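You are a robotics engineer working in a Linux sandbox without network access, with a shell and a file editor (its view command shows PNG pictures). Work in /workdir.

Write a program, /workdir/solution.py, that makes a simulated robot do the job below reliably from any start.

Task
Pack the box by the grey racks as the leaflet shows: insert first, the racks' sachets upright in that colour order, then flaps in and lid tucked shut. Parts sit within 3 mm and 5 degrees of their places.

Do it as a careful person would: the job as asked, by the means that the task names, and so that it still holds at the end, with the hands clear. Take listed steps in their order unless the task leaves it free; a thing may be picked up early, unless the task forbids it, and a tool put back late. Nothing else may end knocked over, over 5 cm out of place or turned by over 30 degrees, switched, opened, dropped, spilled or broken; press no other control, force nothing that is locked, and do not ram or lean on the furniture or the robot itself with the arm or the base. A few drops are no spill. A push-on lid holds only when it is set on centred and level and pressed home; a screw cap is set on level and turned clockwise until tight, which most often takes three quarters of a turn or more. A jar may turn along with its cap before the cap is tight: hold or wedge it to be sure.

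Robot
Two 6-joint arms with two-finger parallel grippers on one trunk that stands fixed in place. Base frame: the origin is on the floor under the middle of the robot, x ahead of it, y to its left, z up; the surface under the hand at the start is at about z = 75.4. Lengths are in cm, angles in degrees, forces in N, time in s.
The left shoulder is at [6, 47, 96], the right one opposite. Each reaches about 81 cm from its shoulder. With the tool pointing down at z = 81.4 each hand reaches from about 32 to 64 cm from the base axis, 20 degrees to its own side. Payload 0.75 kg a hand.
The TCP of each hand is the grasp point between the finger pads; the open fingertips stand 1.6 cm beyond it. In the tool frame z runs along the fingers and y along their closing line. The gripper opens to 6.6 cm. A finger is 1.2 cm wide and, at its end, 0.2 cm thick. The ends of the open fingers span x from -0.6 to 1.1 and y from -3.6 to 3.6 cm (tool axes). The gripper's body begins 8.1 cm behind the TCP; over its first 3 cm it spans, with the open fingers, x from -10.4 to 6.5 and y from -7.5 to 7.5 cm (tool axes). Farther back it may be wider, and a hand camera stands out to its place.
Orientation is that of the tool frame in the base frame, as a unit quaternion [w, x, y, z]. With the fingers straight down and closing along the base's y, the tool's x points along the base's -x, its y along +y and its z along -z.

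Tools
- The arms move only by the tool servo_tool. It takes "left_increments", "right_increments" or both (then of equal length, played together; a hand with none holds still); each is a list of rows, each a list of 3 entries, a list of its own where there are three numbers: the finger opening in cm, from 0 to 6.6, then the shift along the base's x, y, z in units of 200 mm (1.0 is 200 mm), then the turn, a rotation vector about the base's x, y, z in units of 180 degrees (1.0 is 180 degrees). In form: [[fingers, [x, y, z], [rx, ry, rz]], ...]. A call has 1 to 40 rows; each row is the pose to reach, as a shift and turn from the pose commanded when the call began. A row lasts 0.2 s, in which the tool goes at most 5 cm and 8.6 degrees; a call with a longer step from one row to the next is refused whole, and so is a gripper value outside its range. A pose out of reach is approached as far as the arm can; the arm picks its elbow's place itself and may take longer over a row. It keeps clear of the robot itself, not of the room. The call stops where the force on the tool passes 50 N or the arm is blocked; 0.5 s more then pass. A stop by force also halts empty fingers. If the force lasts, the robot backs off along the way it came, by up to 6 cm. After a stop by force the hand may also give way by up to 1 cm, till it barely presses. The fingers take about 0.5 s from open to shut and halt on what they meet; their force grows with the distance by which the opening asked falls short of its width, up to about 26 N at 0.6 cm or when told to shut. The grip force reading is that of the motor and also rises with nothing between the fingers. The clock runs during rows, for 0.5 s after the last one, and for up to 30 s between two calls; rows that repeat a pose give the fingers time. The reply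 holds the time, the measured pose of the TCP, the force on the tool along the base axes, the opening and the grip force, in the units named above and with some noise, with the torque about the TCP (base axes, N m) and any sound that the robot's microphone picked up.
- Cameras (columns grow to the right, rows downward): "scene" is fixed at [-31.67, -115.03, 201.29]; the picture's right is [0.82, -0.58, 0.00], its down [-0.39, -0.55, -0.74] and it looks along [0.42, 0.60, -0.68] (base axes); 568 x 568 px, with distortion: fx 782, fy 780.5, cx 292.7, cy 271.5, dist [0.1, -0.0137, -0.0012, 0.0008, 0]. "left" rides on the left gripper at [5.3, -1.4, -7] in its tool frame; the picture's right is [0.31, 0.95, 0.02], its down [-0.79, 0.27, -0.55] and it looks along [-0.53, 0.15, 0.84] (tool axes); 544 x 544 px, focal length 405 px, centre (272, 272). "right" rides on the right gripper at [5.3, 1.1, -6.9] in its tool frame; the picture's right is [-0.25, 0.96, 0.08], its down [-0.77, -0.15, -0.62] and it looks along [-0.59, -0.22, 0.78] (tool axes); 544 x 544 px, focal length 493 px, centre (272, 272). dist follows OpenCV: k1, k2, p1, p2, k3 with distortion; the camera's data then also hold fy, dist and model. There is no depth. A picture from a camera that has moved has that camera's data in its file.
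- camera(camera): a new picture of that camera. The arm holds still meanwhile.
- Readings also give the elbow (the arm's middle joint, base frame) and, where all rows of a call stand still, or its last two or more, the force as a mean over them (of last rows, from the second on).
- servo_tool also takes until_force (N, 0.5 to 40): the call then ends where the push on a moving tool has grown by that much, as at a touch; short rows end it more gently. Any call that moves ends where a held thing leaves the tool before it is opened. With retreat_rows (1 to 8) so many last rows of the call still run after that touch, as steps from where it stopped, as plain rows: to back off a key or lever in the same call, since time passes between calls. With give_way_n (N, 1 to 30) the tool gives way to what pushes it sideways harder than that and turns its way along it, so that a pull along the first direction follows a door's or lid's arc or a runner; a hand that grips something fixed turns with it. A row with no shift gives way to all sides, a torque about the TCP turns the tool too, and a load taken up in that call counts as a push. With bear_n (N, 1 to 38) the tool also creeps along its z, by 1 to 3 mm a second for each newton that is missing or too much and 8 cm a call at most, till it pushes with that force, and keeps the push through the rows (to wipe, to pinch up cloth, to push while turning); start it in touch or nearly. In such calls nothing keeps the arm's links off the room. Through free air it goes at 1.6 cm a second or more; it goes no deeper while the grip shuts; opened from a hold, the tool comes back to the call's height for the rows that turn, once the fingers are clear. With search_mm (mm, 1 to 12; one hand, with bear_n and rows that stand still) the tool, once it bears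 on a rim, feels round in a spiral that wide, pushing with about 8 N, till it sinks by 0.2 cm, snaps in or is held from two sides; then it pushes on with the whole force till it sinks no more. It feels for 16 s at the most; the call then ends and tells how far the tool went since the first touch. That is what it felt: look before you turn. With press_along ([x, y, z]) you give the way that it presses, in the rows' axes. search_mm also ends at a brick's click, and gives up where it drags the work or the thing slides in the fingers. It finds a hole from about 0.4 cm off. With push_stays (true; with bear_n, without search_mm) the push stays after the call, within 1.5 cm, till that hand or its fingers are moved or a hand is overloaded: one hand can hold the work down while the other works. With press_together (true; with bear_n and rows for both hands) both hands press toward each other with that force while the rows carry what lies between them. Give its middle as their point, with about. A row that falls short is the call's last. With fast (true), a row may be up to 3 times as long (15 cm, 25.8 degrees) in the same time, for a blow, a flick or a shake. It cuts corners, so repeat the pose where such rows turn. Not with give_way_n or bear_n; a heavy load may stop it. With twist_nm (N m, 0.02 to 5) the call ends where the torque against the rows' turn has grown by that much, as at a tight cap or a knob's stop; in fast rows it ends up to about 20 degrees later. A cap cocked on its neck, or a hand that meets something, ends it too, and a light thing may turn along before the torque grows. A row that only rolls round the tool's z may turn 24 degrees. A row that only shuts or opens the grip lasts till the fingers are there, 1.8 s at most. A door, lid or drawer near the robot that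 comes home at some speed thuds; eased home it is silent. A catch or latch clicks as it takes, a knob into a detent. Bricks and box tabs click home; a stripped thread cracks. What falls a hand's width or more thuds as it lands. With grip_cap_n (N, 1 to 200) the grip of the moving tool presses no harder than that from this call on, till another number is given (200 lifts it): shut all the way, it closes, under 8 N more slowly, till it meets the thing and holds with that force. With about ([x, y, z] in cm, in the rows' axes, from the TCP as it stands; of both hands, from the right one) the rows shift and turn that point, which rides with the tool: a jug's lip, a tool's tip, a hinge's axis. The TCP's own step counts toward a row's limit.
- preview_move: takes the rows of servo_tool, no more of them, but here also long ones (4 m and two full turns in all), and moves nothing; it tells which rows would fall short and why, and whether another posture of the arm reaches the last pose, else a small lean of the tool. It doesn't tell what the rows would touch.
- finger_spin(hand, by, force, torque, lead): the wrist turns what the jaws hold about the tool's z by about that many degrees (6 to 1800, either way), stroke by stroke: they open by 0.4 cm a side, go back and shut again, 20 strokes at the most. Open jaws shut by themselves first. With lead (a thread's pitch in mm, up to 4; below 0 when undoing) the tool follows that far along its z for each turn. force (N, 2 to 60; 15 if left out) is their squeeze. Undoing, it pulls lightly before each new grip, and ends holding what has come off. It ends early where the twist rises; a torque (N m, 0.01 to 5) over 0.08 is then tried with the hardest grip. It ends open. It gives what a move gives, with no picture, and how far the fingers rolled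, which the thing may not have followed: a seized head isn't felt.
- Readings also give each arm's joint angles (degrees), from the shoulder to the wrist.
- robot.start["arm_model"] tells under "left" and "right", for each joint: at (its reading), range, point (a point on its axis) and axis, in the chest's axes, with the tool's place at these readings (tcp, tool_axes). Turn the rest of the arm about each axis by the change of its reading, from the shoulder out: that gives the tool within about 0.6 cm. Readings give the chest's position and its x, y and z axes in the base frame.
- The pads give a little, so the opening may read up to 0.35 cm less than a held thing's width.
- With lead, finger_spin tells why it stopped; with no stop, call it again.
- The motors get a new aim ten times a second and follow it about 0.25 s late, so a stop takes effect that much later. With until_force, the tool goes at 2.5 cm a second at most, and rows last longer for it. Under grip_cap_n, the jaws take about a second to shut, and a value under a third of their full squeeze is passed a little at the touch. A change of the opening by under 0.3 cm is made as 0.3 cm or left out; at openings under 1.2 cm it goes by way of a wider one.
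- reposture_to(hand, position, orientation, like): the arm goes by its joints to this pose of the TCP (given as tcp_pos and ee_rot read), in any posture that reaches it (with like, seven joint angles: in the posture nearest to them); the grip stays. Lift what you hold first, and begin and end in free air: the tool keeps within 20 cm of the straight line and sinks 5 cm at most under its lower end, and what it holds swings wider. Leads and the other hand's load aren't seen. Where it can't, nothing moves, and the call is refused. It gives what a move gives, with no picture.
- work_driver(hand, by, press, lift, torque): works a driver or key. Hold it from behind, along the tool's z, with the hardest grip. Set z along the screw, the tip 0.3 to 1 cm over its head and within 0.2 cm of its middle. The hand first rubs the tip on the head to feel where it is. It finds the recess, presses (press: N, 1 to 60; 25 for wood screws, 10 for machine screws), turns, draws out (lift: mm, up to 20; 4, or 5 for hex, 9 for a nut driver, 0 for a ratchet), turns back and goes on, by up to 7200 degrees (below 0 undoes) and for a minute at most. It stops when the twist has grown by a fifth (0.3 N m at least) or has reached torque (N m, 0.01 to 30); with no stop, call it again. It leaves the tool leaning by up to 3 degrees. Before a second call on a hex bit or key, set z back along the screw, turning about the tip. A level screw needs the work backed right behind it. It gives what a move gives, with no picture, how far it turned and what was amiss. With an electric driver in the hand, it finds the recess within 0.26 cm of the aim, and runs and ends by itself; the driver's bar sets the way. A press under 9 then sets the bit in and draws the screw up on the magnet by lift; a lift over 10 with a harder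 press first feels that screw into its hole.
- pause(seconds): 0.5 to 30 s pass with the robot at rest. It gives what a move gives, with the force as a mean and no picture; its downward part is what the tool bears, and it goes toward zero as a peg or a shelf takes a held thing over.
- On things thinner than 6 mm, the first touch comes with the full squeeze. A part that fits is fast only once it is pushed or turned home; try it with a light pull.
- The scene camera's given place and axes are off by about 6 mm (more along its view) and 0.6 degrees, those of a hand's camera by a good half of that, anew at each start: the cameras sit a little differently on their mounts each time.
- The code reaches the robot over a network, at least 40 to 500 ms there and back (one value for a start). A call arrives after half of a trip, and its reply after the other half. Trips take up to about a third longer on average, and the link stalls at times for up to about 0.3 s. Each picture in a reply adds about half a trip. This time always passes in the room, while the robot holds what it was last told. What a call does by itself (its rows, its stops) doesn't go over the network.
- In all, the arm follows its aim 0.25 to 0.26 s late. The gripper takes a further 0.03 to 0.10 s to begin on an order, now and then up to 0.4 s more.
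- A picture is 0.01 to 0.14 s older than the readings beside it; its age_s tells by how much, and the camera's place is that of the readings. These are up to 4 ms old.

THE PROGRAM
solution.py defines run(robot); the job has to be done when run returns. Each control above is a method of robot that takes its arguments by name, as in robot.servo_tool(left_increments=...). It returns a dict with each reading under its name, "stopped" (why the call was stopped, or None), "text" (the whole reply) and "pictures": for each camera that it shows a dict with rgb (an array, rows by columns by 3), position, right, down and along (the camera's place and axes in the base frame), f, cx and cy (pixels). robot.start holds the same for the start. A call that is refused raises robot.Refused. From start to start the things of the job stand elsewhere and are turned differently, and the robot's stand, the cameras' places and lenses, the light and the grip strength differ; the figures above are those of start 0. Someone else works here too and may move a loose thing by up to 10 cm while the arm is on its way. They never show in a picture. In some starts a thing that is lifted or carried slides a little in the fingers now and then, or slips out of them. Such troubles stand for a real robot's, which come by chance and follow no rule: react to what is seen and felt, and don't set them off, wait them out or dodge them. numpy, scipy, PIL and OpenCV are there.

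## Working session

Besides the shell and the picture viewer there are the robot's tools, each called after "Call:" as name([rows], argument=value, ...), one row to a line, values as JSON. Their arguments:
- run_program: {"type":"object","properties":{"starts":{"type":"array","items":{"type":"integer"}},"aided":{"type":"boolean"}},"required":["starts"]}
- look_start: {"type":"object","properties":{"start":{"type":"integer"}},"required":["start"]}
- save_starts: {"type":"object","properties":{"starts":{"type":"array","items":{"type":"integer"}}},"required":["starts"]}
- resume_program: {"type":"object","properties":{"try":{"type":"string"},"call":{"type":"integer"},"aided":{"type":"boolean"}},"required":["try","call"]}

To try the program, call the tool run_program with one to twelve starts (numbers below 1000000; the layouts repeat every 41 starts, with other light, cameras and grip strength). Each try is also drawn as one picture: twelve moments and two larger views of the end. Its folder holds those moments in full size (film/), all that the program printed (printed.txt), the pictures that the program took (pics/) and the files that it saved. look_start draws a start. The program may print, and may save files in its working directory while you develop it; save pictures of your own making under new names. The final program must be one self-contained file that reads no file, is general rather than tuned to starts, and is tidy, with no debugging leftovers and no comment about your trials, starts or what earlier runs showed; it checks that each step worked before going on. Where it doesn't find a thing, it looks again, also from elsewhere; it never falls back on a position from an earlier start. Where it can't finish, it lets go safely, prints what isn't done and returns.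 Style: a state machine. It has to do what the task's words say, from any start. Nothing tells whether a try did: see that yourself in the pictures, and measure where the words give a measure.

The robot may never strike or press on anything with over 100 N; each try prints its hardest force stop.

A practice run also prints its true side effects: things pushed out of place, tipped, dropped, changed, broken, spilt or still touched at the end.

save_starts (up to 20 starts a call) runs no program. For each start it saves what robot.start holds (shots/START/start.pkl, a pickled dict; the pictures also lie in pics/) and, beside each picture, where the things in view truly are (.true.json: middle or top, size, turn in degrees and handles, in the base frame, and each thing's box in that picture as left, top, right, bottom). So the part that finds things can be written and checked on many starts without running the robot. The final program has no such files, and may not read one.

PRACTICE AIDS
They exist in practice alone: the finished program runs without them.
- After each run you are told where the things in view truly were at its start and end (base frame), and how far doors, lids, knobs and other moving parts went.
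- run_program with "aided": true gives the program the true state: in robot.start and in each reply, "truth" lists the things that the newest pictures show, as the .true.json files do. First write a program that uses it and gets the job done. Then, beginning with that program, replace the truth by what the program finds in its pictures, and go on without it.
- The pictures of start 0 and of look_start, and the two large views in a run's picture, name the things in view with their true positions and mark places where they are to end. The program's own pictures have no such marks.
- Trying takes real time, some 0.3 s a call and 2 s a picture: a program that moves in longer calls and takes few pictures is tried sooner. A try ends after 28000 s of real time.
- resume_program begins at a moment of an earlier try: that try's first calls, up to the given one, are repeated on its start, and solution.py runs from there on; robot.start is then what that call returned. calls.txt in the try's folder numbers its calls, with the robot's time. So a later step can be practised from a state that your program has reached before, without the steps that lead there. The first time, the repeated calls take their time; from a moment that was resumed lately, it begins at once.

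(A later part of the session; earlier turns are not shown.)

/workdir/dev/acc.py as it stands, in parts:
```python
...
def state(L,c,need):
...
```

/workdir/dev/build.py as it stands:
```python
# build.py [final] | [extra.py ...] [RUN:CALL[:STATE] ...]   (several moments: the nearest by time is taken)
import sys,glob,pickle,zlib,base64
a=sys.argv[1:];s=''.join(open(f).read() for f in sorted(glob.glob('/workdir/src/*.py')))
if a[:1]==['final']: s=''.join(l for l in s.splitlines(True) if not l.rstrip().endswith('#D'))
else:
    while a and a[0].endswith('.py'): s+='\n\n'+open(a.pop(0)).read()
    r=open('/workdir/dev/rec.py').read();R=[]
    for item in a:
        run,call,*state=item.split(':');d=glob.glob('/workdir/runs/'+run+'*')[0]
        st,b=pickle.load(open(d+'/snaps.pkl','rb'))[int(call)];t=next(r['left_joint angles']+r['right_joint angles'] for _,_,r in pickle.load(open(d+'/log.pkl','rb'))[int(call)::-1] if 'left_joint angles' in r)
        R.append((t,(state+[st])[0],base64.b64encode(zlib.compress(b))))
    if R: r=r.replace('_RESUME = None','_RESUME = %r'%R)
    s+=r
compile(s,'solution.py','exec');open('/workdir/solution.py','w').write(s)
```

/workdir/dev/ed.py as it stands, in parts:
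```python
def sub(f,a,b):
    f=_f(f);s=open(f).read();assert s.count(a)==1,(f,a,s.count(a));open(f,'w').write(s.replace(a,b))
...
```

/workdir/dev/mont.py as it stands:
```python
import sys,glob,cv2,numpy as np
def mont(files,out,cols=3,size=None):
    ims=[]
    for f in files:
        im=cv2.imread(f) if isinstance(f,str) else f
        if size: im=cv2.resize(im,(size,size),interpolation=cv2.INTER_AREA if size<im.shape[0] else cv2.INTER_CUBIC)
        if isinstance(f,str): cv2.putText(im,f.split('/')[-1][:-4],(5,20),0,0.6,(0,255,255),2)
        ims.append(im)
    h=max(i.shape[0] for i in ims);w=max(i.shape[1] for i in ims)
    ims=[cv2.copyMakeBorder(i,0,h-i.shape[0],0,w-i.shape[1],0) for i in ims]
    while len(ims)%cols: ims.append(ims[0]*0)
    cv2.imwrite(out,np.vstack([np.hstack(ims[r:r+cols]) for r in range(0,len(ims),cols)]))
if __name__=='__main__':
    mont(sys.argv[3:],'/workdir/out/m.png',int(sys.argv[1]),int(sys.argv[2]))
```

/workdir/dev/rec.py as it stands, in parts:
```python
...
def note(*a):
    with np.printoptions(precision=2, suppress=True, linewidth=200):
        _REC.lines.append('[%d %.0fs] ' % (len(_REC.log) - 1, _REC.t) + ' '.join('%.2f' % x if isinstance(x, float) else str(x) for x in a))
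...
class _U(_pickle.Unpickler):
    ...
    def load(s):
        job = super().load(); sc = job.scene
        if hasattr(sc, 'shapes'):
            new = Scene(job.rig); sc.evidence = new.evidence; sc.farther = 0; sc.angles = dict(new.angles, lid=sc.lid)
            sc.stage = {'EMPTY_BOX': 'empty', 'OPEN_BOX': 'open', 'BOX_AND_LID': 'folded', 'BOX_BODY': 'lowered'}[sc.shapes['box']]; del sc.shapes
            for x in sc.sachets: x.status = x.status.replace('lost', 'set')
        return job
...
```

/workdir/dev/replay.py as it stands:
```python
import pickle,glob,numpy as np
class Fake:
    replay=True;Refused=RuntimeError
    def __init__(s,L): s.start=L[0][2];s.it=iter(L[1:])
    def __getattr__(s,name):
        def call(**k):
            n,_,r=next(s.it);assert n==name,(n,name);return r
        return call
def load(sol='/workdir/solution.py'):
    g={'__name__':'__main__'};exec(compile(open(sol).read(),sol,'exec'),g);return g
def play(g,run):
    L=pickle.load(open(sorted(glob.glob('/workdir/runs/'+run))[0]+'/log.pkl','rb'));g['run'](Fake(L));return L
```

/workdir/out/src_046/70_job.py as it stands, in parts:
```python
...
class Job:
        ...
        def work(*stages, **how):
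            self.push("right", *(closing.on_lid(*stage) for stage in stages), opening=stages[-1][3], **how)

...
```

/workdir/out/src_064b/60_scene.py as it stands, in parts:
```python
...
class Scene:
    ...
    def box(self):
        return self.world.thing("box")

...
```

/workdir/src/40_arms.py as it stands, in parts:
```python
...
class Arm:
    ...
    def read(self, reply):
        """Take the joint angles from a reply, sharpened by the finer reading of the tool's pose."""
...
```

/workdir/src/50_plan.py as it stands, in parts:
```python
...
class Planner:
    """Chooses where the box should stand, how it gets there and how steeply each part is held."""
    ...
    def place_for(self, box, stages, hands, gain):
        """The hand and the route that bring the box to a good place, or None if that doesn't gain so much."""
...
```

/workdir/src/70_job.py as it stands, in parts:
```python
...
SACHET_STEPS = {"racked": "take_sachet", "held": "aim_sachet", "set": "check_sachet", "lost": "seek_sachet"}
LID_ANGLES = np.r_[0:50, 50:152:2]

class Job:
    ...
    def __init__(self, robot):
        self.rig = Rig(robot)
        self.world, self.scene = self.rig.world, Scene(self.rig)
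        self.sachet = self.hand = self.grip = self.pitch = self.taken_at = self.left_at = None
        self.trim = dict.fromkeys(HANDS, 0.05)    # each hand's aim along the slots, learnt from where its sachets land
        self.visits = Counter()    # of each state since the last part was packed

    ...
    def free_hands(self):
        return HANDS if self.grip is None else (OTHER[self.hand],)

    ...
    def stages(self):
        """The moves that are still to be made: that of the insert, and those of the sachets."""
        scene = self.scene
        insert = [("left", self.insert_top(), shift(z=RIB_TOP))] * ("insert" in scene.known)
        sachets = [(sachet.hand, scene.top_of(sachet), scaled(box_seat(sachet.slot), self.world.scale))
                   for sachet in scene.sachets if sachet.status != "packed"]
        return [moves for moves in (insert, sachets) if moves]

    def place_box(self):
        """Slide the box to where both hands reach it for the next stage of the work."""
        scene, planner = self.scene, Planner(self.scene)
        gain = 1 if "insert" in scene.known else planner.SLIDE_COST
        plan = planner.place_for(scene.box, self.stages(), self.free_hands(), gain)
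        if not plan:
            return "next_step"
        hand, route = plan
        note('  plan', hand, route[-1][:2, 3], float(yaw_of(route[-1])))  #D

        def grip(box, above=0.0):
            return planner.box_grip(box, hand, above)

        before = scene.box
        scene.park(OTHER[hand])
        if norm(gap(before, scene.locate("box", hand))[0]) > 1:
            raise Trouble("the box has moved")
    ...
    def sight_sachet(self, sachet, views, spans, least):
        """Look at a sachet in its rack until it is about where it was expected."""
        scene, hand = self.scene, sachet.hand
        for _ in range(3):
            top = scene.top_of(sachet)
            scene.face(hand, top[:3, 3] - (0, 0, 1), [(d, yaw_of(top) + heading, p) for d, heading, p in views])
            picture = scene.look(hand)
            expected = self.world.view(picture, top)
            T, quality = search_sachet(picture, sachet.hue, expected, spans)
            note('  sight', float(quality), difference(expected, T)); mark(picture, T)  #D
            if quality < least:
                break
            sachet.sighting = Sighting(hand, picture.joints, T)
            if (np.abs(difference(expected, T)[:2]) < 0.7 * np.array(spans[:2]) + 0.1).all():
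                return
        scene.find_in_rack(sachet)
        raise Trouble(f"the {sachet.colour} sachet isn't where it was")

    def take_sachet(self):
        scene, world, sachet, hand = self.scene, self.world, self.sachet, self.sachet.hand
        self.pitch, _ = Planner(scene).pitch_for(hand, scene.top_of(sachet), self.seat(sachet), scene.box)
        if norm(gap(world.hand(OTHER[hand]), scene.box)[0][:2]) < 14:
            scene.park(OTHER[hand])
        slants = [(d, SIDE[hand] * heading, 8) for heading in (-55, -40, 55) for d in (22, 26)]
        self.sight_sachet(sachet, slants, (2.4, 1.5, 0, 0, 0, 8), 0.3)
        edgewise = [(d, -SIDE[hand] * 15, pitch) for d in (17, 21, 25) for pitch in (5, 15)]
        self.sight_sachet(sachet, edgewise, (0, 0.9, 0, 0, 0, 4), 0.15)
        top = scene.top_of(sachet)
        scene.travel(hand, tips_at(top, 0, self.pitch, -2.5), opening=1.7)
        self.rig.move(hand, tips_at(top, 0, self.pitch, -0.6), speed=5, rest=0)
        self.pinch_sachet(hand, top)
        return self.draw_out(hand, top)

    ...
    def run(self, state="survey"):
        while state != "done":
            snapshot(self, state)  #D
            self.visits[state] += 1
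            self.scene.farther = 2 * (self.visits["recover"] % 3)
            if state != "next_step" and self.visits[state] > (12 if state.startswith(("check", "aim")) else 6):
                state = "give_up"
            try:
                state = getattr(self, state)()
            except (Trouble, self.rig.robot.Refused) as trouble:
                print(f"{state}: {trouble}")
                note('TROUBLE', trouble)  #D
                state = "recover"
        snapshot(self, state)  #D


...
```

```bash
cd /workdir && python3 - <<'E'
import glob,re,numpy as np
first=[];second=[];rk=[]
for f in sorted(glob.glob('runs/06[1-4]_*/notes.txt')):
    L=open(f).read().split('\n');n=0;lo=[];lo2=[];r=[]
    for l in L:
        if '== take_sachet' in l:n=0
        m=re.search(r'  sight ([\d.]+)',l)
        if m:(lo if n==0 else lo2).append(float(m[1]));n+=1
        m=re.search(r'^\[(\d+) .*  sachet \w+ \d ([\d.]+)',l)
        if m and int(m[1])<60:r.append(float(m[2]))
    print(f[5:-10],sorted(lo)[:3],sorted(lo2)[:3],sorted(r)[:3])
E
cat src/50_plan.py | sed -n 95,227p
```

```text
061_start217 [0.56, 0.62, 0.72] [0.26, 0.38, 0.41] [0.48, 0.52, 0.55]
061_start218 [0.63, 0.7, 0.7] [0.37, 0.41, 0.41] [0.4, 0.58, 0.64]
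061_start219 [0.64, 0.66, 0.66] [0.38, 0.4, 0.4] [0.5, 0.52, 0.54]
061_start220 [0.52, 0.56, 0.62] [0.39, 0.4, 0.42] [0.33, 0.49, 0.57]
061_start221 [0.58, 0.7, 0.76] [0.43, 0.46, 0.51] [0.49, 0.55, 0.6]
061_start222 [0.57, 0.64, 0.64] [0.35, 0.38, 0.44] [0.33, 0.38, 0.54]
061_start223 [0.56, 0.56, 0.62] [0.37, 0.39, 0.42] [0.46, 0.55, 0.56]
061_start224 [0.58, 0.63, 0.66] [0.33, 0.38, 0.4] [0.43, 0.45, 0.6]
061_start225 [0.55, 0.61, 0.63] [0.3, 0.36, 0.4] [0.42, 0.46, 0.51]
061_start226 [0.61, 0.63, 0.75] [0.35, 0.38, 0.4] [0.38, 0.47, 0.47]
061_start227 [0.45, 0.54, 0.58] [0.29, 0.37, 0.43] [0.35, 0.45, 0.51]
061_start228 [0.56, 0.59, 0.6] [0.25, 0.33, 0.35] [0.48, 0.56, 0.6]
062_start229 [0.51, 0.63, 0.63] [0.31, 0.39, 0.42] [0.36, 0.51, 0.51]
062_start230 [0.54, 0.55, 0.57] [0.39, 0.4, 0.42] [0.36, 0.48, 0.5]
062_start231 [0.6, 0.64, 0.68] [0.34, 0.43, 0.47] [0.49, 0.52, 0.6]
062_start232 [0.58, 0.63, 0.65] [0.35, 0.39, 0.43] [0.42, 0.48, 0.58]
062_start233 [0.52, 0.55, 0.63] [0.33, 0.38, 0.46] [0.4, 0.41, 0.61]
062_start234 [0.55, 0.6, 0.69] [0.29, 0.34, 0.4] [0.52, 0.54, 0.56]
062_start235 [] [] [0.49, 0.51, 0.53]
062_start236 [0.48, 0.48, 0.54] [0.31, 0.34, 0.34] [0.31, 0.35, 0.47]
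062_start237 [0.48, 0.48, 0.52] [0.28, 0.35, 0.36] [0.29, 0.36, 0.48]
062_start238 [0.53, 0.67, 0.68] [0.37, 0.38, 0.49] [0.41, 0.64, 0.65]
062_start239 [0.75, 0.76, 0.87] [0.57, 0.61, 0.63] [0.49, 0.59, 0.6]
062_start240 [0.61, 0.64, 0.68] [0.37, 0.41, 0.43] [0.47, 0.5, 0.53]
063_start233 [] [] []
064_start233 [0.52, 0.53, 0.63] [0.27, 0.38, 0.39] [0.41, 0.43, 0.58]
064_start235 [0.6, 0.66, 0.72] [0.3, 0.38, 0.46] [0.52, 0.53, 0.57]
064_start237 [0.47, 0.52, 0.54] [0.27, 0.3, 0.35] [0.27, 0.35, 0.49]
064_start239 [0.67, 0.67, 0.74] [0.36, 0.42, 0.45] [0.48, 0.6, 0.61]
064_start241 [0.55, 0.62, 0.67] [0.33, 0.37, 0.4] [0.4, 0.55, 0.55]
064_start242 [0.5, 0.54, 0.57] [0.25, 0.29, 0.5] [0.42, 0.46, 0.49]
064_start243 [0.2, 0.21, 0.22] [0.28, 0.3, 0.38] [0.3, 0.32, 0.48]
064_start244 [0.51, 0.53, 0.55] [0.28, 0.36, 0.38] [0.36, 0.4, 0.45]
064_start250 [0.58, 0.59, 0.6] [0.34, 0.38, 0.4] [0.31, 0.45, 0.45]
064_start258 [0.56, 0.64, 0.68] [0.33, 0.47, 0.48] [0.43, 0.5, 0.52]
064_start259 [0.46, 0.46, 0.47] [0.19, 0.3, 0.31] [0.56, 0.58, 0.62]
064_start261 [0.62, 0.62, 0.65] [0.38, 0.49, 0.49] [0.45, 0.56, 0.59]
        turn = rot_y(-lean) @ pointing(-90 * SIDE[hand], pitch)
        return self.touch(place, turn, (0.76, -SIDE[hand] * opening / 2, 1.6))

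    def flap(self, hand, y, z):
        """Shut fingertips by the flap on the hand's own side."""
        if hand == "left":
            return self.straddle(hand, (-2.6, y + np.clip(z - 7.1, 0, 0.7), z), 0, 15, 30)
        return self.touch((-3, -y, z), self.RIGHT_TURN, (0.76, 0, 1.6))

    def flap_sweep(self, hand):
        return [self.flap(hand, y, z) for y, z in ((7.8, 7.4), (7.1, 8.0), (6.3, 7.8), (5.8, 7.2), (5.7, 6.4))]

    def hook(self, angle, radius=7.0, y=6.9):
        """The open left hand, its far finger behind the side edge of the lid at this angle."""
        turn = pointing(-90 - np.clip(yaw_of(self.box) - 5, 0, 20), 42)
        return self.touch(apply(lid_pose(angle), [-radius, y, 0]), turn, (0, 3.3, -1))

    def drawing(self, opening, lean, z=6.7, y=5.8):
        """The left hand's near finger on its flap and the far one behind the lid."""
        return self.straddle("left", (-1.4, y, z), opening, lean, 20)

    def over_lid(self, y, z):
        return self.touch((-1.5, -y, z), self.RIGHT_TURN, FINGERTIPS)

    def astride(self, x, z, lean, opening=TUCK_OPENING, aside=0.0):
        """The right hand's near finger before the tuck flap and the far one over the lid."""
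        return self.straddle("right", (x, self.line - 1.2 - aside, z), opening, lean, 38)

    def backstop(self, yaw, behind, aside=0.0, above=0.0):
        """The left hand's shut fingers, their flank by the lid's hinge."""
        return self.touch(LID_HINGE + (behind, self.line + aside, above), pointing(yaw, 40), self.FLANK)

    def extremes(self):
        return {"left": [self.hook(127), self.backstop(-95, 2)],
                "right": [self.flap("right", 10, 11), self.astride(-7.4, 13, 9), self.astride(-4.8, 6.6, 0)]}


class Planner:
    """Chooses where the box should stand, how it gets there and how steeply each part is held."""

    SLIDE_COST = 6

    def __init__(self, scene):
        self.arms, self.scale, self.leaflet = scene.rig.arms, scene.world.scale, scene.leaflet_block()
        self.solid, self.standing = (scene.part_blocks(headroom) + [self.leaflet] for headroom in (0, 9))
        self.front = min(scene.where(rack)[0, 3] for rack in scene.racks.values()) - 2.5
        self.angles, self.filled = scene.angles, scene.filled()
        self.outline = box_balls(self.scale, self.angles["lid"])

    def box_grip(self, box, hand, above=0.0):
        """The tool pose that pinches the box's front wall, or a flap if sachets leave no room behind the wall."""
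        side = SIDE[hand]
        if self.filled:
            flap = scaled(shift(0, side * BOX_Y, BOX_Z), self.scale) @ rot_x(side * (90 - self.angles[hand]))
            return tips_at(box @ flap, 0, 25, -1 - above)
        return tips_at(box @ scaled(shift(-5.15, side, BOX_Z), self.scale), -90 * side, 20, 2 - above)

    def strain(self, hand, poses, blocks):
        """How badly these tool poses lack reach, room or a bend in the wrist."""
        arm = self.arms[hand]
        reach, bend = min(map(arm.slack_in_reach, poses)), min(map(arm.wrist_bend, poses))
        room = clearance(np.vstack([placed(T, BODY_BALLS) for T in poses]), blocks)
        return 3 * lack(reach, 2.3) + 100 * lack(reach, 0.5) + 2 * lack(room, 2.0) + 0.15 * lack(bend, 7)

    def pitch_for(self, hand, source, target, box):
        """The best pitch for taking a part from source to target, and its cost."""
        blocks = [self.leaflet, lid_block(box, self.scale, self.angles["lid"])]
        costs = [self.strain(hand, [tips_at(T, 0, pitch, depth) for T in (source, target) for depth in (1, -9)], blocks)
                 + ((pitch - 20) / 18) ** 2 for pitch in PITCHES]
        return PITCHES[np.argmin(costs)], min(costs)

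    def backstop_yaw(self, box):
        """The more the fingers come from behind, the less the box can wedge them upward."""
        closing, best = Closing(box, self.scale), min(-108, -90 - yaw_of(box))
        return min(np.arange(best, -65, 4), key=lambda yaw: ((yaw - best) / 40) ** 2
                   + self.strain("left", [closing.backstop(yaw, 4)], [self.leaflet]))

    def slide(self, box, goal, hands):
        """The hand and the poses by which the box is best slid to the goal, and the cost."""
        by, turn = gap(box, goal)
        outline, options = self.outline, []
        wanted = min(1.5, clearance(placed(box, outline), self.solid))
        for x, y, part in itertools.product((0.5, 0, 1), (0.5, 0, 1), (0.5, 0, 1)):
            route = [box, moved(box, by * [x, y, 0], part * turn), goal]
            way = along(route, 2)
            room = clearance(np.array([placed(T, outline) for T in way]), self.solid).min()
            options.append((3 * lack(room, wanted) + 100 * lack(room, wanted - 1.3) + 0.02 * len(way), route, way))
            if room >= wanted:
                break
        cost, route, way = min(options, key=lambda option: option[0])
        grips = {hand: [self.box_grip(T, hand) for T in [box @ shift(z=5)] + way] for hand in hands}
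        strain, _, hand = min((self.strain(hand, grips[hand], [self.leaflet]), -SIDE[hand] * box[1, 3], hand) for hand in hands)
        return hand, route[1:], cost + strain

    def work_cost(self, box, stages):
        """How awkward the work is with the box here. Later stages cost at most what sliding it once more does.

        Each stage lists moves (hand, source, target in the box); closing the box follows as the last."""
        costs = [[self.pitch_for(hand, source, box @ target, box)[1] for hand, source, target in moves] for moves in stages]
        closing = sum(self.strain(hand, poses, [self.leaflet]) for hand, poses in Closing(box, self.scale).extremes().items())
        now, *later = [max(each) + 0.1 * sum(each) for each in costs] + [0.5 * closing]
        return now + np.minimum(later, self.SLIDE_COST + 3).sum()

    def standing_cost(self, outlines):
        room = clearance(outlines, self.standing)
        return (2 * lack(room, 1.8) + 100 * lack(room, 0.5) + 0.2 * lack(clearance(outlines, [self.leaflet]), 4)
                + 0.5 * lack(outlines[..., 0].min(-1), self.front))

    def candidates(self, box, moves):
        """Poses for the box that have room and seem within reach, the likeliest first, each with its cost so far."""
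        tools = [(hand, tips_at(target, 0, 35, -9)) for hand, _, target in moves]
        tools = tools or [(hand, T) for hand, poses in Closing(np.eye(4), self.scale).extremes().items() for T in poses]
        spots, found = lattice(np.arange(28, 58), np.arange(-16, 25), box[2, 3]), []
        for yaw in range(-60, 76, 5):
            cost = self.standing_cost(placed(rot_z(yaw), self.outline) + balls_at(spots)[:, None])
            cost += (yaw / 35) ** 2 + 0.03 * norm(spots - box[:3, 3])
            slacks = [self.arms[hand].slack(spots + apply(rot_z(yaw) @ T, self.arms[hand].wrist)) for hand, T in tools]
            guess = cost + 0.4 * lack(np.min(slacks, axis=0), 4.5)
            found += [(guess[i], cost[i], pose((0, 0, yaw), spots[i])) for i in np.argsort(guess)[[0, 1, 3, 6, 10, 16, 25]]]
        return [item[1:] for item in sorted(found, key=lambda item: item[0])[:70]]

    def place_for(self, box, stages, hands, gain):
        """The hand and the route that bring the box to a good place, or None if that doesn't gain so much."""
        least = min(self.standing_cost(placed(box, self.outline)), 10) + (yaw_of(box) / 35) ** 2
        least, best = least + self.work_cost(box, stages) - gain, None
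        for cost, goal in self.candidates(box, sum(stages, [])) if least > 0 else ():
            if cost < least:
                cost += self.work_cost(goal, stages)
            if cost < least:
                hand, route, more = self.slide(box, goal, hands)
                if cost + more < least:
                    least, best = cost + more, (hand, route)
        return best
```

```bash
cd /workdir && cat src/30_vision.py
```

```text
# ---------------------------------------------------------------- pictures

class Picture:
    """A hand camera's picture, with the joint readings at which it was taken."""

    def __init__(self, raw, hand, joints):
        self.hand, self.joints = hand, joints
        self.rgb = cv2.GaussianBlur(np.asarray(raw["rgb"], np.float32), (0, 0), 0.8)
        self.log = np.log(self.rgb + 60)
        self.focal = raw["f"]
        self.centre = np.array([raw["cx"], raw["cy"]]) - 0.5
        self.free = np.ones(self.rgb.shape[:2], np.uint8)

    def project(self, points):
        """Pixels of points that are given in the camera's axes."""
        return self.centre + self.focal * points[..., :2] / np.maximum(points[..., 2:], 0.3)

    def cover(self, points, margin=6):
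        """Ignore what lies behind the convex body with these corners."""
        hull = cv2.convexHull(np.rint(self.project(points)).astype(np.int32))
        cv2.fillConvexPoly(self.free, hull, 0)
        cv2.polylines(self.free, [hull], True, 0, 2 * margin)

    def without(self, *bodies):
        picture = copy.copy(self)
        picture.free = self.free.copy()
        for points in bodies:
            picture.cover(points)
        return picture

    def at(self, image, uv):
        rows, columns = self.free.shape
        return image[np.rint(uv[..., 1]).astype(int).clip(0, rows - 1),
                     np.rint(uv[..., 0]).astype(int).clip(0, columns - 1)]

    def shows(self, uv):
        within = (uv > 3).all(-1) & (uv < np.array(self.free.shape[::-1]) - 4).all(-1)
        return within & (self.at(self.free, uv) > 0)

    def outline(self, shape, T):
        """Which of a shape's edge points are in view, their pixels and their normals."""
        points = apply(T, shape.points)
        uv = self.project(points)
        seen = self.shows(uv) & (points[:, 2] > 1)
        seen[seen] = ~shape.hides(shape.points[seen], inv(T)[:3, 3])
        tangent = unit(self.project(apply(T, (shape.points + 0.01 * shape.along)[seen])) - uv[seen])
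        return seen, uv[seen], tangent[:, ::-1] * [1, -1]

    def edges_near(self, uv, normal, reach, length, darker=False):
        """Offsets and weights of the edges that cross each normal within reach."""
        steps = np.arange(-reach - 2.0, reach + 3)
        line = uv[:, None] + normal[:, None] * steps[:, None]
        profile = 0
        for aside in np.linspace(-length, length, 5):
            grid = (line + aside * (normal[:, ::-1] * [-1, 1])[:, None]).astype(np.float32)
            profile = profile + cv2.remap(self.log, grid, None, cv2.INTER_LINEAR, borderMode=cv2.BORDER_REPLICATE) / 5
        change = profile[:, 2:] - profile[:, :-2]
        strength = norm(change) / np.sqrt(3)
        if darker:
            strength *= change.sum(-1) < 0
        before, here, after = strength[:, :-2], strength[:, 1:-1], strength[:, 2:]
        peak = (here > before) & (here >= after) & self.shows(line[:, 2:-2])
        offset = steps[2:-2] + peak * 0.5 * (before - after) / np.minimum(before - 2 * here + after, -1e-6)
        return offset, peak * here ** 3 / (here ** 3 + 0.025 ** 3) * (1 + 4 * np.minimum(here, 0.25))

    @cached_property
    def lines(self):
        """For each of eight directions, how clearly an edge that runs that way passes near each pixel."""
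        dx, dy = (cv2.Sobel(self.log, -1, *order, scale=0.25) for order in ((1, 0), (0, 1)))
        maps = []
        for angle in np.arange(8) * np.pi / 8:
            c, s = float(np.cos(angle)), float(np.sin(angle))
            end = np.rint([5 * c, 5 * s]).astype(int)
            kernel = cv2.line(np.zeros((11, 11), np.float32), (5 - end).tolist(), (5 + end).tolist(), 1)
            across = norm(cv2.filter2D(c * dy - s * dx, -1, kernel / kernel.sum()))
            along = cv2.filter2D(norm(c * dx + s * dy), -1, kernel / kernel.sum())
            clear = np.maximum(across - 1.5 * along, 0) * self.free
            near = cv2.dilate(clear / (clear + 0.03), cv2.getStructuringElement(cv2.MORPH_ELLIPSE, (9, 9)))
            maps.append(cv2.GaussianBlur(near, (0, 0), 3))
        return np.stack(maps, -1)

    @cached_property
    def white(self):
        """The colour of the picture's lighter half."""
        pixels = self.rgb[self.free > 0][::7]
        return np.median(pixels[pixels.sum(1) >= np.median(pixels.sum(1))], axis=0)

    @cached_property
    def hsv(self):
        return cv2.cvtColor(self.rgb / self.white, cv2.COLOR_RGB2HSV)

    @cached_property
    def vivid(self):
        _, saturation, value = cv2.split(self.hsv)
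        return ramp(saturation, 0.15, 0.45) * ramp(saturation * value, 0.05, 0.15) * self.free

    @cached_property
    def dark(self):
        return ramp(self.hsv[..., 2], 0.6, 0.4) * (1 - self.vivid) * self.free

    def tone(self, hue, T):
        """How strongly each pixel has the very colour of the sachet at T, whatever its brightness."""
        chroma = np.log(self.rgb / self.white + 0.05)
        chroma -= chroma.mean(2, keepdims=True)
        uv = self.project(apply(T, SACHET_BORDER))
        own = np.float32(unit(self.at(self.tint(hue), uv) @ self.at(chroma, uv)))
        return np.maximum(chroma @ own - 1.5 * norm(np.cross(chroma, own)), 0)

    def tint(self, hue):
        return self.vivid * ramp(np.abs(wrap(self.hsv[..., 0] - hue)), *hue_tolerance(hue))


def ramp(x, zero, one):
    return np.clip((x - zero) / (one - zero), 0, 1)


def same_colour(hue, other):
    return abs(wrap(hue - other)) < 0.7 * hue_tolerance(other)[0]


def hue_tolerance(hue):
    """Red, orange and yellow lie close together; green and purple have room."""
    return (22, 9) if abs(wrap(hue - 25)) < 50 else (45, 22)


@dataclass
class Fit:
    pose: np.ndarray      # of the shape, in the camera's axes
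    change: np.ndarray    # shift and turn from the expected pose, in the shape's axes
    cov: np.ndarray
    support: float        # the share of the visible outline that lies on edges
    count: int            # the number of visible outline points


def nudged(T, change):
    return T @ pose(change[3:], change[:3])


def difference(A, B):
    """The change that nudges A into B."""
    step = inv(A) @ B
    return np.r_[step[:3, 3], turn_of(step)]


def fit_shape(picture, shape, expected, cov, widths=(8, 5, 3, 2, 1.2), start=None, darker=False):
    """Pull a shape's outline onto the picture's edges, narrowing the catch width (pixels) in steps."""
    change = np.zeros(6) if start is None else difference(expected, start)
    prior = np.linalg.inv(cov)
    for width in widths:
        seen, uv, normal = picture.outline(shape, nudged(expected, change))
        if len(uv) < 12:
            return Fit(expected, np.zeros(6), cov, 0.0, len(uv))
        offset, weight = picture.edges_near(uv, normal, int(3 * width + 2), min(3 + width, 8), darker)
        slopes = [picture.project(apply(nudged(expected, change + d), shape.points[seen])) - uv
                  for d in 1e-3 * np.eye(6)]
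        J = (np.array(slopes) * normal).sum(-1).T / 1e-3
        step = np.zeros(6)
        for _ in range(8):
            pull = weight * np.exp(-0.5 * ((offset - (J @ step)[:, None]) / width) ** 2)
            total = pull.sum(1) + 1e-9
            trust = total / (total + 0.15)
            weighted = J.T * trust / (2 * width) ** 2
            info = weighted @ J + prior
            step = np.linalg.solve(info, weighted @ ((pull * offset).sum(1) / total) - prior @ change)
        change = change + step
    return Fit(nudged(expected, change), change, np.linalg.inv(info), trust.mean(), len(uv))


def spread(*sigmas):
    return np.diag(np.square(np.array(sigmas, float)))


def camera_on_hand(picture, given, opening):
    """The camera's true pose in tool axes, from where the fingers show in its picture, or None."""
    shape = finger_shape(opening)
    seen, _, normal = picture.outline(shape, inv(given))
    offsets = np.array(list(itertools.product(np.arange(-1.35, 1.4, 0.15), repeat=3)))
    uv = picture.project(apply(inv(given), shape.points[seen] + offsets[:, None]))
    grey = picture.log.mean(2)
    contrast = picture.at(grey, uv - 5 * normal) - picture.at(grey, uv + 5 * normal)
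    start = inv(given) @ shift(*offsets[contrast.clip(-0.3, 0.3).mean(1).argmax()])
    about_camera = np.array([difference(inv(given), inv(moved(given, d[:3], d[3:]))) for d in 0.01 * np.eye(6)]).T
    cov = about_camera @ spread(30, 30, 38, 22, 22, 22) @ about_camera.T
    fit = fit_shape(picture, shape, inv(given), cov, (5, 3, 2, 1, 1), start, darker=True)
    return inv(fit.pose) if fit.support > 0.7 else None


def scan(score, T, spans, step, turn_step):
    """Score all poses on a grid round T. Gives their changes from T and their scores, the best first."""
    ticks = [np.linspace(-span, span, 2 * int(np.ceil(span / size)) + 1)
             for span, size in zip(spans, [step] * 3 + [turn_step] * 3)]
    shifts, turns = (np.array(list(itertools.product(*part))) for part in (ticks[:3], ticks[3:]))
    offsets = (shifts @ T[:3, :3].T)[:, None]
    scores = np.array([score(T @ pose(turn), offsets) for turn in turns])
    turn, place = np.unravel_index(np.argsort(-scores, axis=None)[:3000], scores.shape)
    return np.hstack([shifts[place], turns[turn]]), scores[turn, place]


def line_score(picture, shape, unseen):
    """A score for scan: how well a shape's edges lie on the picture's lines."""
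    def score(T, offsets):
        chosen = np.flatnonzero(~shape.hides(shape.points, inv(T)[:3, 3]))
        chosen = chosen[::1 + len(chosen) // 90]
        points = apply(T, shape.points[chosen]) + offsets
        uv = picture.project(points)
        run = picture.project(points + 0.1 * shape.along[chosen] @ T[:3, :3].T) - uv
        direction = np.rint(np.arctan2(run[..., 1], run[..., 0]) * 8 / np.pi).astype(int) % 8
        found = np.take_along_axis(picture.at(picture.lines, uv), direction[..., None], -1)[..., 0]
        return np.where(picture.shows(uv), found, unseen).mean(1)
    return score


def search_shape(picture, shape, T, spans, past=None, tries=12):
    """The best fit of a shape anywhere within the spans round T, and how good it is."""
    there = line_score(picture, shape, 0.25)
    beyond = line_score(picture, past, 0.3) if past else lambda T, offsets: np.zeros(len(offsets))
    changes, _ = scan(lambda *where: there(*where) - 0.3 * beyond(*where), T, spans, 0.8, 6)
    found = []
    while len(changes) and len(found) < tries:
        fit = fit_shape(picture, shape, nudged(T, changes[0]), spread(1, 1, 1.2, 3, 3, 4), (6, 4, 3, 2, 1.2))
        in_view = fit.count / np.sum(~shape.hides(shape.points, inv(fit.pose)[:3, 3]))
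        found.append((fit.support - 0.25 * (1 - in_view) - 0.15 * beyond(fit.pose, np.zeros((1, 1, 3)))[0], fit))
        apart = changes - changes[0]
        changes = changes[(norm(apart[:, :3]) > 0.9 + 0.15 * len(found)) | (np.abs(wrap(apart[:, 5])) > 15)]
    quality, fit = max(found, key=lambda item: item[0])
    return fit, quality


def edge_support(picture, shape, T, width=2.0):
    """The share of a shape's visible outline that lies on edges, as it stands."""
    _, uv, normal = picture.outline(shape, T)
    if len(uv) < 8:
        return 0.0
    offset, weight = picture.edges_near(uv, normal, int(3 * width), 6)
    total = (weight * np.exp(-0.5 * (offset / width) ** 2)).max(1)
    return np.mean(total / (total + 0.5))


def patch_score(picture, probes):
    """A score for scan: the weighted means of images at sets of points."""
    def score(T, offsets):
        total = 0
        for image, points, weight in probes:
            uv = picture.project(apply(T, points) + offsets)
            total = total + weight * (picture.at(image, uv) * picture.shows(uv)).mean(1)
        return total
    return score


def search_rack(picture, T, spans, slots=range(5)):
    """A rack: coloured sachets in these slots between dark blocks, on a light table."""
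    tops = lattice(np.linspace(-3, 3, 4), RACK_PITCH * (2 - np.array(slots)), 6.4)
    body = np.vstack([lattice([-2, 0, 2], RACK_PITCH * np.arange(-1.5, 2), 2.9), lattice(-3.3, np.arange(-7, 8, 2), 0.5)])
    around = np.vstack([lattice(-5.2, np.arange(-7, 8, 2), 0), lattice([-3, 0, 3], [-9.3, 9.3], 0),
                        lattice(8, RACK_PITCH * np.arange(-1.5, 2), 0)])
    score = patch_score(picture, [(cv2.dilate(picture.vivid, np.ones((5, 5))), tops, 0.4), (picture.dark, body, 0.3),
                                  (ramp(picture.hsv[..., 2], 0.4, 0.6) * (1 - picture.vivid), around, 0.3)])
    changes, scores = scan(score, T, spans, 0.6, 5)
    return nudged(T, changes[0]), scores[0]


def search_sachet(picture, hue, T, spans):
    """A sachet's pose near T and how clear it is, from the upper half of its coloured border."""
    sides = [(lattice(np.linspace(-4.4, 4.4, 23), 0, 0), (1, 0, 0), (0, 0, 1))]
    sides += [(lattice(end * SACHET_X, 0, -np.arange(0.3, 3.2, 0.3)), (0, 0, 1), (end, 0, 0)) for end in (1, -1)]
    tint, spans = picture.tint(hue), np.array(spans, float)
    for step, turn_step, margin in ((0.3, 4, 0.3), (0.08, 1, 0.14)):
        inner, outer = [], []
        for points, along, out in sides:
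            across = unit(np.cross(along, points - inv(T)[:3, 3]))
            across *= np.sign(across @ out)[:, None]
            inner.append(points - margin * np.array(out))
            outer.append(points + margin * (np.array(out) + across * (1 - across @ out)[:, None]))
        image = cv2.GaussianBlur(tint, (0, 0), 0.3 * margin * picture.focal / norm(T[:3, 3]))
        score = patch_score(picture, [(image, np.vstack(inner), 1), (image, np.vstack(outer), -0.8)])
        changes, scores = scan(score, T, spans, step, turn_step)
        T, spans = nudged(T, changes[0]), np.minimum(spans, [0.32] * 3 + [3] * 3)
    return T, scores[0]


def fit_sachet(picture, hue, expected, cov, start):
    """Fit a sachet's outline to those edges alone at which its colour ends."""
    toned = copy.copy(picture)
    toned.log = np.dstack([picture.tone(hue, start) * (-0.3 if inv(start)[1, 3] > 0 else 0.3)] * 3)
    return fit_shape(toned, SACHET, expected, cov, (12, 8, 5, 3, 2.5), start, darker=True)


def top_edge(picture, hue, T):
    """How far to the side of T a sachet's top edge lies, seen edge-on from above, and how clear it is."""
    image = cv2.GaussianBlur(picture.tint(hue), (0, 0), 0.05 * picture.focal / norm(T[:3, 3]))
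    xs = np.linspace(-3.6, 4.2, 40)
    score = patch_score(picture, [(image, lattice(xs, [-0.06, 0.06], -0.2), 1), (image, lattice(xs, [-0.3, 0.3], -0.2), -0.7)])
    changes, scores = scan(score, T @ shift(y=-0.6), (0, 1.25, 0, 0, 0, 3), 0.02, 1)
    return changes[0][1] - 0.6, scores[0]


def side_edges(picture, hue, T):
    """How far along its length from T a sachet lies, by the upper part of its two ends; None if that isn't clear."""
    image, ends = picture.tone(hue, T), []
    full = np.percentile(picture.at(image, picture.project(apply(T, SACHET_BORDER))), 75)
    image = np.sqrt(np.clip(image / (full + 1e-3), 0, 1))
    for end in (1, -1):
        inner, outer = (lattice(end * (SACHET_X + side * np.array([0.05, 0.1, 0.15])), 0, np.linspace(-1, -0.1, 10))
                        for side in (-1, 1))
        changes, scores = scan(patch_score(picture, [(image, inner, 1), (image, outer, -1)]), T, (0.56, 0, 0, 0, 0, 0), 0.02, 1)
        if scores[0] > 0.15:
            ends.append(changes[0][0])
    return np.mean(ends) if len(ends) == 2 and np.ptp(ends) < 0.4 else None


def hue_at(picture, points):
    """The mean hue of the coloured ones among these points (camera axes), and how coloured they are."""
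    uv = picture.project(points)
    hue, saturation, value = picture.at(picture.hsv, uv).T
    mean = np.mean(picture.shows(uv) * saturation ** 3 * np.minimum(value, 0.5) * np.exp(1j * np.radians(hue)))
    return np.degrees(np.angle(mean)), abs(mean)


def name_colours(hues, each):
    """Share the colours out among these hues, so many of each."""
    names = list(HUES) * each
    cost = np.square(wrap(np.array(hues)[:, None] - [HUES[name] for name in names]))
    return [names[i] for i in linear_sum_assignment(cost)[1]]


def icon_hue(picture, points):
    """The hue of a small coloured mark that lies among these points (camera axes) on a pale ground."""
    pixels = picture.at(picture.rgb, picture.project(points)) / picture.white
    chroma = np.log(pixels + 0.1) - np.log(pixels + 0.1).mean(1, keepdims=True)
    mark = pixels[np.argsort(norm(chroma - np.median(chroma, axis=0)))[-len(points) // 25:]].mean(0)
    mark /= np.median(pixels, axis=0) ** 0.75
    return cv2.cvtColor(mark[None, None], cv2.COLOR_RGB2HSV)[0, 0, 0]
```

```bash
cd /workdir && cat dev/show.py dev/snap.py; python3 dev/show.py 064_start243 2 520 399 407
```

```text
# show.py run cols size call... : hand pictures of the given calls, turned upright
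import sys,pickle,glob,cv2,numpy as np
sys.path.insert(0,'/workdir/dev')
from mont import mont
d=sorted(glob.glob('/workdir/runs/'+sys.argv[1]+'*'))[0]
L=pickle.load(open(d+'/log.pkl','rb'));ims=[]
for c in sys.argv[4:]:
    c=int(c)
    while not L[c][2].get('pictures'): c+=1
    for n,p in L[c][2]['pictures'].items():
        im=np.ascontiguousarray(np.asarray(p['rgb'],np.uint8)[...,::-1])
        for j,m in enumerate(L[c][2].get('marks',[])):
            for u in m: cv2.circle(im,tuple(np.rint(u*8).astype(int).tolist()),7,[(0,255,0),(255,255,0),(255,0,255)][j%3],-1,cv2.LINE_AA,3)
        if n!='scene': im=np.ascontiguousarray(im[::-1,::-1])
        cv2.putText(im,f'{c} {n}',(5,25),0,0.8,(0,255,255),2);ims.append(im)
mont(ims,'/workdir/out/m.png',int(sys.argv[2]),int(sys.argv[3]))
import sys,io,pickle,glob,numpy as np
sys.path.insert(0,'/workdir/dev')
from replay import load
np.set_printoptions(precision=2,suppress=True,linewidth=200)
class F:
    Refused=RuntimeError
    def __init__(s,L): s.start=L[0][2]
    def camera(s,camera): return s.reply
def states(g,run,name):
    """yield (call, job, iterator of (call, picture, reply)) for each visit of a state"""
    d=sorted(glob.glob('/workdir/runs/'+run))[0];L=pickle.load(open(d+'/log.pkl','rb'));S=pickle.load(open(d+'/snaps.pkl','rb'));ks=sorted(S)
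    for c,e in zip(ks,ks[1:]+[len(L)-1]):
        if S[c][0] not in name.split(): continue
        f=F(L);g['_REC']=g['_Rec'](f);job=g['_U'](io.BytesIO(S[c][1])).load()
        for h,a in job.rig.arms.items():
            if not hasattr(a,'least_rise'): a.__dict__={**g['Arm'](f.start,h).__dict__,**a.__dict__}
        def pics():
            for i in range(c+1,e+1):
                n,k,r=L[i]
                if n=='servo_tool' and 'refused' not in r:
                    for h,a in job.rig.arms.items():
                        b=a.joints;a.read(r);job.world.hand_went(h,np.abs(a.joints-b).max())
                elif n=='camera': f.reply=r;yield i,job.scene.look(k['camera']),r
        yield c,job,pics()
```

View /workdir/out/m.png

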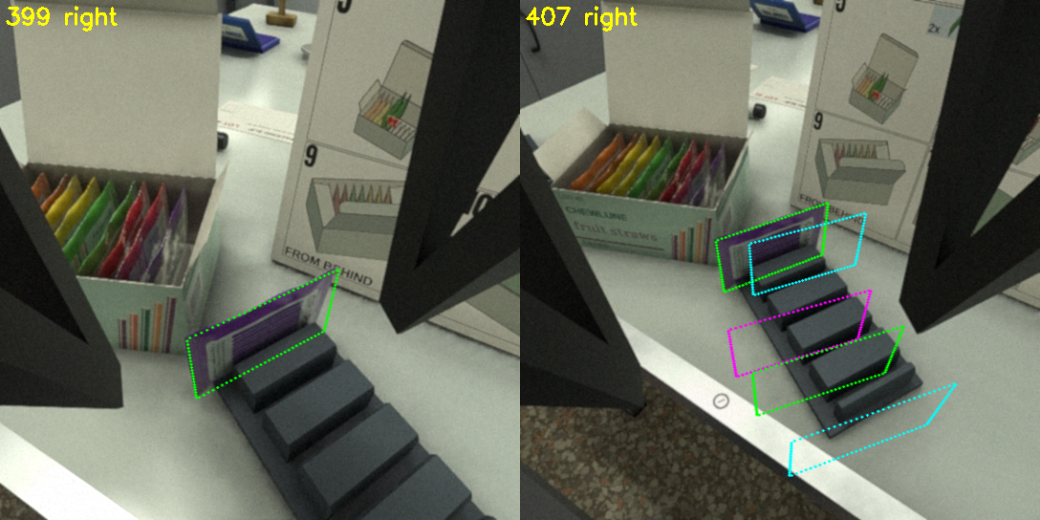

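```bash
cd /workdir && cp -r src out/src_066 && python3 - <<'E'
exec(open('dev/ed.py').read())
sub(70,'''        self.sight_sachet(sachet, slants, (2.4, 1.5, 0, 0, 0, 8), 0.3)
''','''        self.sight_sachet(sachet, slants, (2.4, 1.5, 0, 0, 0, 8), 0.3 / self.visits["take_sachet"] ** 0.75)
''')
sub(70,'''        self.sight_sachet(sachet, edgewise, (0, 0.9, 0, 0, 0, 4), 0.15)
''','''        self.sight_sachet(sachet, edgewise, (0, 0.9, 0, 0, 0, 4), 0.15 / self.visits["take_sachet"] ** 0.75)
''')
s=open('src/70_job.py').read()
s=s.replace(' / self.visits["take_sachet"] ** 0.75','')
open('src/70_job.py','w').write(s)
sub(70,'''        """Look at a sachet in its rack until it is about where it was expected."""''',
'''        """Look at a sachet in its rack until it is about where it was expected. Later tries allow for more glare."""''')
sub(70,'''            if quality < least:
''','''            if quality < least / min(self.visits["take_sachet"], 2.5):
''')
sub(70,'''        """Slide the box to where both hands reach it for the next stage of the work."""
        scene, planner = self.scene, Planner(self.scene)
        gain = 1 if "insert" in scene.known else planner.SLIDE_COST
        plan = planner.place_for(scene.box, self.stages(), self.free_hands(), gain)
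        if not plan:
            return "next_step"
        hand, route = plan
        note(''','''        """See whether there is a better place for the box. The more slides have been tried, the more it has to gain."""
        scene, planner = self.scene, Planner(self.scene)
        gain = (1 if "insert" in scene.known else planner.SLIDE_COST) * 5 ** max(self.visits["slide_box"] - 1, 0)
        self.slide = planner.place_for(scene.box, self.stages(), self.free_hands(), gain)
        return "slide_box" if self.slide else "next_step"

    def slide_box(self):
        """Slide the box to where both hands reach it for the next stage of the work."""
        scene, planner, (hand, route) = self.scene, Planner(self.scene), self.slide
        note(''')
sub(70,'self.taken_at = self.left_at = None','self.taken_at = self.left_at = self.slide = None')
sub(70,'''            if state != "next_step" and self.visits[state] > (12 if state.startswith(("check", "aim")) else 6):
''','''            if self.visits[state] > TRIES.get(state.split("_")[0], 6):
''')
sub(70,'''LID_ANGLES = ''','''TRIES = {"next": 99, "place": 99, "check": 12, "aim": 12, "recover": 10}    # by the first word of a state, else six
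LID_ANGLES = ''')
E
python3 dev/build.py && cd dev && cat plantest.py | head -30 && (time ALL=1 timeout 560 python3 plantest.py | cut -c1-150)
```

```text
import os
exec(open('/workdir/dev/fake.py').read())
def one(s):
    J=fakejob(s)
    if not J: return
    Sc=J.scene;out='%d (%.0f %.0f %.0f)'%(s,*Sc.box[:2,3],yaw_of(Sc.box));odd=False
    for stage in range(3):
        P=Planner(Sc);B=Sc.box;r=P.place_for(B,J.stages(),HANDS,6 if stage else 1)
        if r: J.world.put('box',r[1][-1],.1);G=Sc.box;sl=P.slide(B,G,HANDS)[2];out+=' %s>(%.0f %.0f %.0f) r%.1f w%.1f s%.0f'%(r[0][0],*G[:2,3],yaw_of(G),clearance(placed(G,P.outline),P.standing),min(clearance(placed(T,P.outline),P.solid) for T in along([B]+r[1])),sl);odd|=stage>0 or sl>1
        G=Sc.box;st=J.stages()
        c=max(P.pitch_for(h,a,G@t,G)[1] for h,a,t in st[0]) if st else P.work_cost(G,[]);out+=' %s%.1f'%('ISC'[stage],c);odd|=c>2.5
        Sc.known.discard('insert')
        if stage==1:
            for sa in Sc.sachets: sa.status='packed'
    return out*bool(odd or os.environ.get("ALL"))
print(*filter(None,Pool(2).map(one,list(map(int,sys.argv[1:])) or range(40))),sep='\n')
0 (42 -5 -6) r>(37 0 -0) r2.9 w1.9 s0 I0.1 S0.3 C0.0
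1 (46 1 -13) l>(41 -2 -5) r3.9 w4.5 s0 I0.1 S2.1 C0.3
2 (44 -3 -0) r>(38 -2 -10) r1.8 w-1.0 s0 I0.1 S0.7 C0.0
3 (47 8 16) l>(39 10 30) r1.7 w1.4 s0 I0.1 S2.0 C0.0
4 (51 3 24) l>(49 4 15) r1.7 w2.8 s0 I0.1 l>(44 2 5) r3.0 w3.1 s0 S7.2 l>(49 1 15) r2.1 w2.1 s0 C0.0
5 (39 9 -13) l>(41 6 20) r3.1 w3.1 s0 I0.1 S1.2 C0.0
6 (49 2 13) l>(41 1 -0) r3.7 w4.2 s0 I0.1 S2.2 C0.0
7 (46 1 -29) l>(37 0 -0) r4.0 w2.1 s0 I0.1 S0.3 C0.0
8 (43 -3 -11) r>(37 0 -0) r2.5 w3.1 s0 I0.1 S0.3 C0.0
9 (44 9 -34) l>(36 2 10) r1.9 w2.5 s0 I0.1 S0.1 C0.0
10 (47 -2 -14) r>(40 -3 -5) r1.6 w1.5 s0 I0.1 S2.7 C0.1
11 (44 4 25) l>(41 -2 -5) r3.6 w4.3 s0 I0.1 S1.4 C0.3
12 (50 10 -7) l>(45 11 35) r1.2 w1.0 s0 I0.2 S4.6 r>(45 12 -5) r3.7 w1.3 s0 C0.0
13 (54 7 -28) l>(45 8 10) r1.5 w-1.4 s0 I0.1 l>(44 8 25) r1.0 w2.5 s0 S3.5 C1.5
14 (38 -1 95) r>(33 -1 -0) r2.3 w1.9 s1 I0.1 S0.1 C0.0
15 (49 -7 -22) r>(44 -9 -30) r1.9 w1.8 s0 I0.8 S2.8 l>(45 -8 20) r2.6 w1.6 s0 C0.0
16 (54 8 -7) l>(43 5 15) r1.6 w1.4 s0 I0.1 S4.0 C0.0
18 (47 1 74) l>(46 2 5) r2.4 w1.9 s1 I0.1 l>(44 0 -0) r3.6 w4.1 s0 S6.7 C0.0
19 (43 2 -36) l>(43 3 10) r3.0 w1.9 s0 I0.1 S2.8 C0.0
20 (48 2 -9) l>(36 1 5) r3.1 w3.0 s0 I0.1 S0.1 C0.0
21 (54 -5 5) r>(41 -1 -5) r1.7 w1.6 s0 I0.1 S2.6 C0.0
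22 (46 5 -13) l>(40 1 5) r2.2 w2.3 s0 I0.1 S1.8 C0.0
23 (50 -0 3) r>(39 0 -0) r2.0 w2.7 s0 I0.1 S0.6 C0.0
25 (40 1 -3) l>(36 0 -0) r3.0 w3.1 s0 I0.1 S0.3 C0.0
26 (46 -2 13) r>(42 -1 -5) r1.2 w2.1 s0 I0.5 S1.9 C0.8
28 (42 6 44) l>(36 4 20) r3.5 w2.2 s0 I0.1 S0.1 C0.0
29 (43 2 -32) l>(33 3 10) r2.3 w1.8 s0 I0.1 S0.1 C0.0
30 (48 -3 13) r>(39 -3 -5) r1.5 w2.2 s0 I0.1 S2.0 C0.0
31 (38 4 -19) l>(37 2 10) r2.6 w2.6 s0 I0.1 S0.3 C0.0
32 (45 -2 -16) r>(41 0 -0) r4.3 w2.5 s0 I0.1 S1.0 C0.0
33 (50 11 12) l>(42 7 20) r3.1 w3.2 s0 I0.1 S2.8 C0.0
34 (44 -3 4) r>(43 0 -0) r1.7 w1.8 s0 I0.1 S1.6 C0.0
35 (48 -4 11) r>(40 -3 -10) r1.1 w2.3 s0 I0.1 S1.3 C5.0
36 (52 -1 10) r>(47 0 10) r1.9 w3.3 s0 I1.5 l>(44 0 -0) r1.7 w3.1 s0 S4.8 C0.2
37 (50 2 -27) l>(38 -3 -5) r2.2 w2.0 s0 I0.1 S1.3 C0.0
38 (45 5 73) l>(40 6 20) r1.7 w0.8 s0 I0.1 S1.2 C0.3
39 (44 11 -2) l>(40 10 30) r1.2 w0.1 s0 I0.1 S2.8 C2.7
real	1m10.469s
user	2m6.807s
sys	0m0.801s
```

```bash
cd /workdir && python3 - <<'E'
import pickle
L=pickle.load(open('runs/066_start242/log.pkl','rb'))
for t in L[7][2]['truth']:
    if 'sachet' in t['name'] or 'insert' in t['name'] or 'box' in t['name']: print({k:v for k,v in t.items() if k!='box'})
E
```

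```text
{'name': 'variety box', 'centre': [37.7, -2.1, 78.1], 'size': [14.0, 10.4, 6.6], 'yaw': -95.0, 'tilt': 0, 'foot_top_z': [74.8, 81.4]}
{'name': 'slotted insert', 'centre': [37.6, -2.2, 76.3], 'size': [13.4, 9.7, 2.7], 'yaw': -95.0, 'tilt': 0, 'foot_top_z': [75.0, 77.7]}
{'name': 'orange sachet', 'centre': [38.0, 2.3, 78.1], 'corners': [[33.4, 2.6, 77.5], [42.6, 1.7, 81.1], [42.6, 1.9, 75.2], [33.5, 2.8, 79.9]], 'top_z': 81.1}
{'name': 'orange sachet', 'centre': [38.2, 3.6, 78.1], 'corners': [[33.6, 3.6, 75.2], [42.8, 2.9, 75.2], [42.8, 3.8, 81.0], [33.6, 4.2, 81.1]], 'top_z': 81.1}
{'name': 'lemon sachet', 'centre': [37.9, 0.8, 78.1], 'corners': [[33.3, 1.1, 81.1], [42.5, 0.0, 81.1], [42.5, 0.7, 75.2], [33.4, 1.5, 75.2]], 'top_z': 81.1}
{'name': 'lemon sachet', 'centre': [38.0, -0.2, 78.1], 'corners': [[33.4, -0.2, 75.2], [42.6, -1.0, 75.2], [42.6, -0.3, 81.1], [33.5, 0.3, 81.1]], 'top_z': 81.1}
{'name': 'apple sachet', 'centre': [37.9, -1.6, 78.1], 'corners': [[33.3, -1.2, 77.5], [42.4, -2.2, 81.1], [42.5, -2.0, 75.2], [33.3, -1.0, 81.1]], 'top_z': 81.1}
{'name': 'apple sachet', 'centre': [37.7, -3.0, 78.1], 'corners': [[33.1, -2.9, 81.1], [42.3, -3.9, 81.0], [42.4, -3.1, 75.2], [33.2, -2.3, 75.2]], 'top_z': 81.1}
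{'name': 'berry sachet', 'centre': [37.4, -5.3, 78.1], 'corners': [[32.7, -5.0, 75.2], [41.9, -5.8, 75.2], [42.0, -5.3, 81.1], [32.8, -4.7, 81.1]], 'top_z': 81.1}
{'name': 'berry sachet', 'centre': [37.5, -4.2, 78.1], 'corners': [[32.9, -4.2, 81.1], [42.0, -4.8, 81.1], [42.1, -4.5, 75.2], [32.9, -3.7, 75.2]], 'top_z': 81.1}
{'name': 'grape sachet', 'centre': [37.3, -6.5, 78.1], 'corners': [[32.7, -6.5, 75.2], [41.9, -7.3, 75.2], [42.0, -6.6, 81.0], [32.8, -5.5, 81.0]], 'top_z': 81.1}
{'name': 'grape sachet', 'centre': [37.2, -7.9, 78.1], 'corners': [[32.6, -7.8, 75.2], [41.8, -8.5, 75.2], [41.8, -8.1, 81.1], [32.6, -7.2, 81.1]], 'top_z': 81.1}
{'name': 'variety box left dust flap', 'centre': [38.6, 5.3, 82.5], 'handles': [[38.4, 5.9, 83.4]], 'moves': 'turns', 'axis': [-1.0, 0.08, 0.0], 'pivot': [38.3, 4.8, 81.4], 'now': 118.0, 'shut_open': [0.0, 150.0]}
{'name': 'variety box lid', 'centre': [45.1, -2.8, 86.2], 'handles': [[47.3, -2.9, 90.7]], 'moves': 'turns', 'axis': [0.08, 1.0, 0.0], 'pivot': [42.9, -2.6, 81.5], 'now': 115.6, 'shut_open': [0.0, 115.0]}
{'name': 'variety box right dust flap', 'centre': [37.4, -9.7, 82.5], 'handles': [[37.1, -10.2, 83.4]], 'moves': 'turns', 'axis': [1.0, -0.08, 0.0], 'pivot': [37.2, -9.1, 81.4], 'now': 118.0, 'shut_open': [0.0, 150.0]}
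{'name': 'variety box tuck flap', 'centre': [47.1, -2.9, 91.6], 'handles': [[47.0, -2.9, 92.3]], 'moves': 'turns', 'axis': [0.08, 1.0, 0.0], 'pivot': [47.3, -2.9, 90.7], 'now': 62.0, 'shut_open': [10.0, 80.0]}
```

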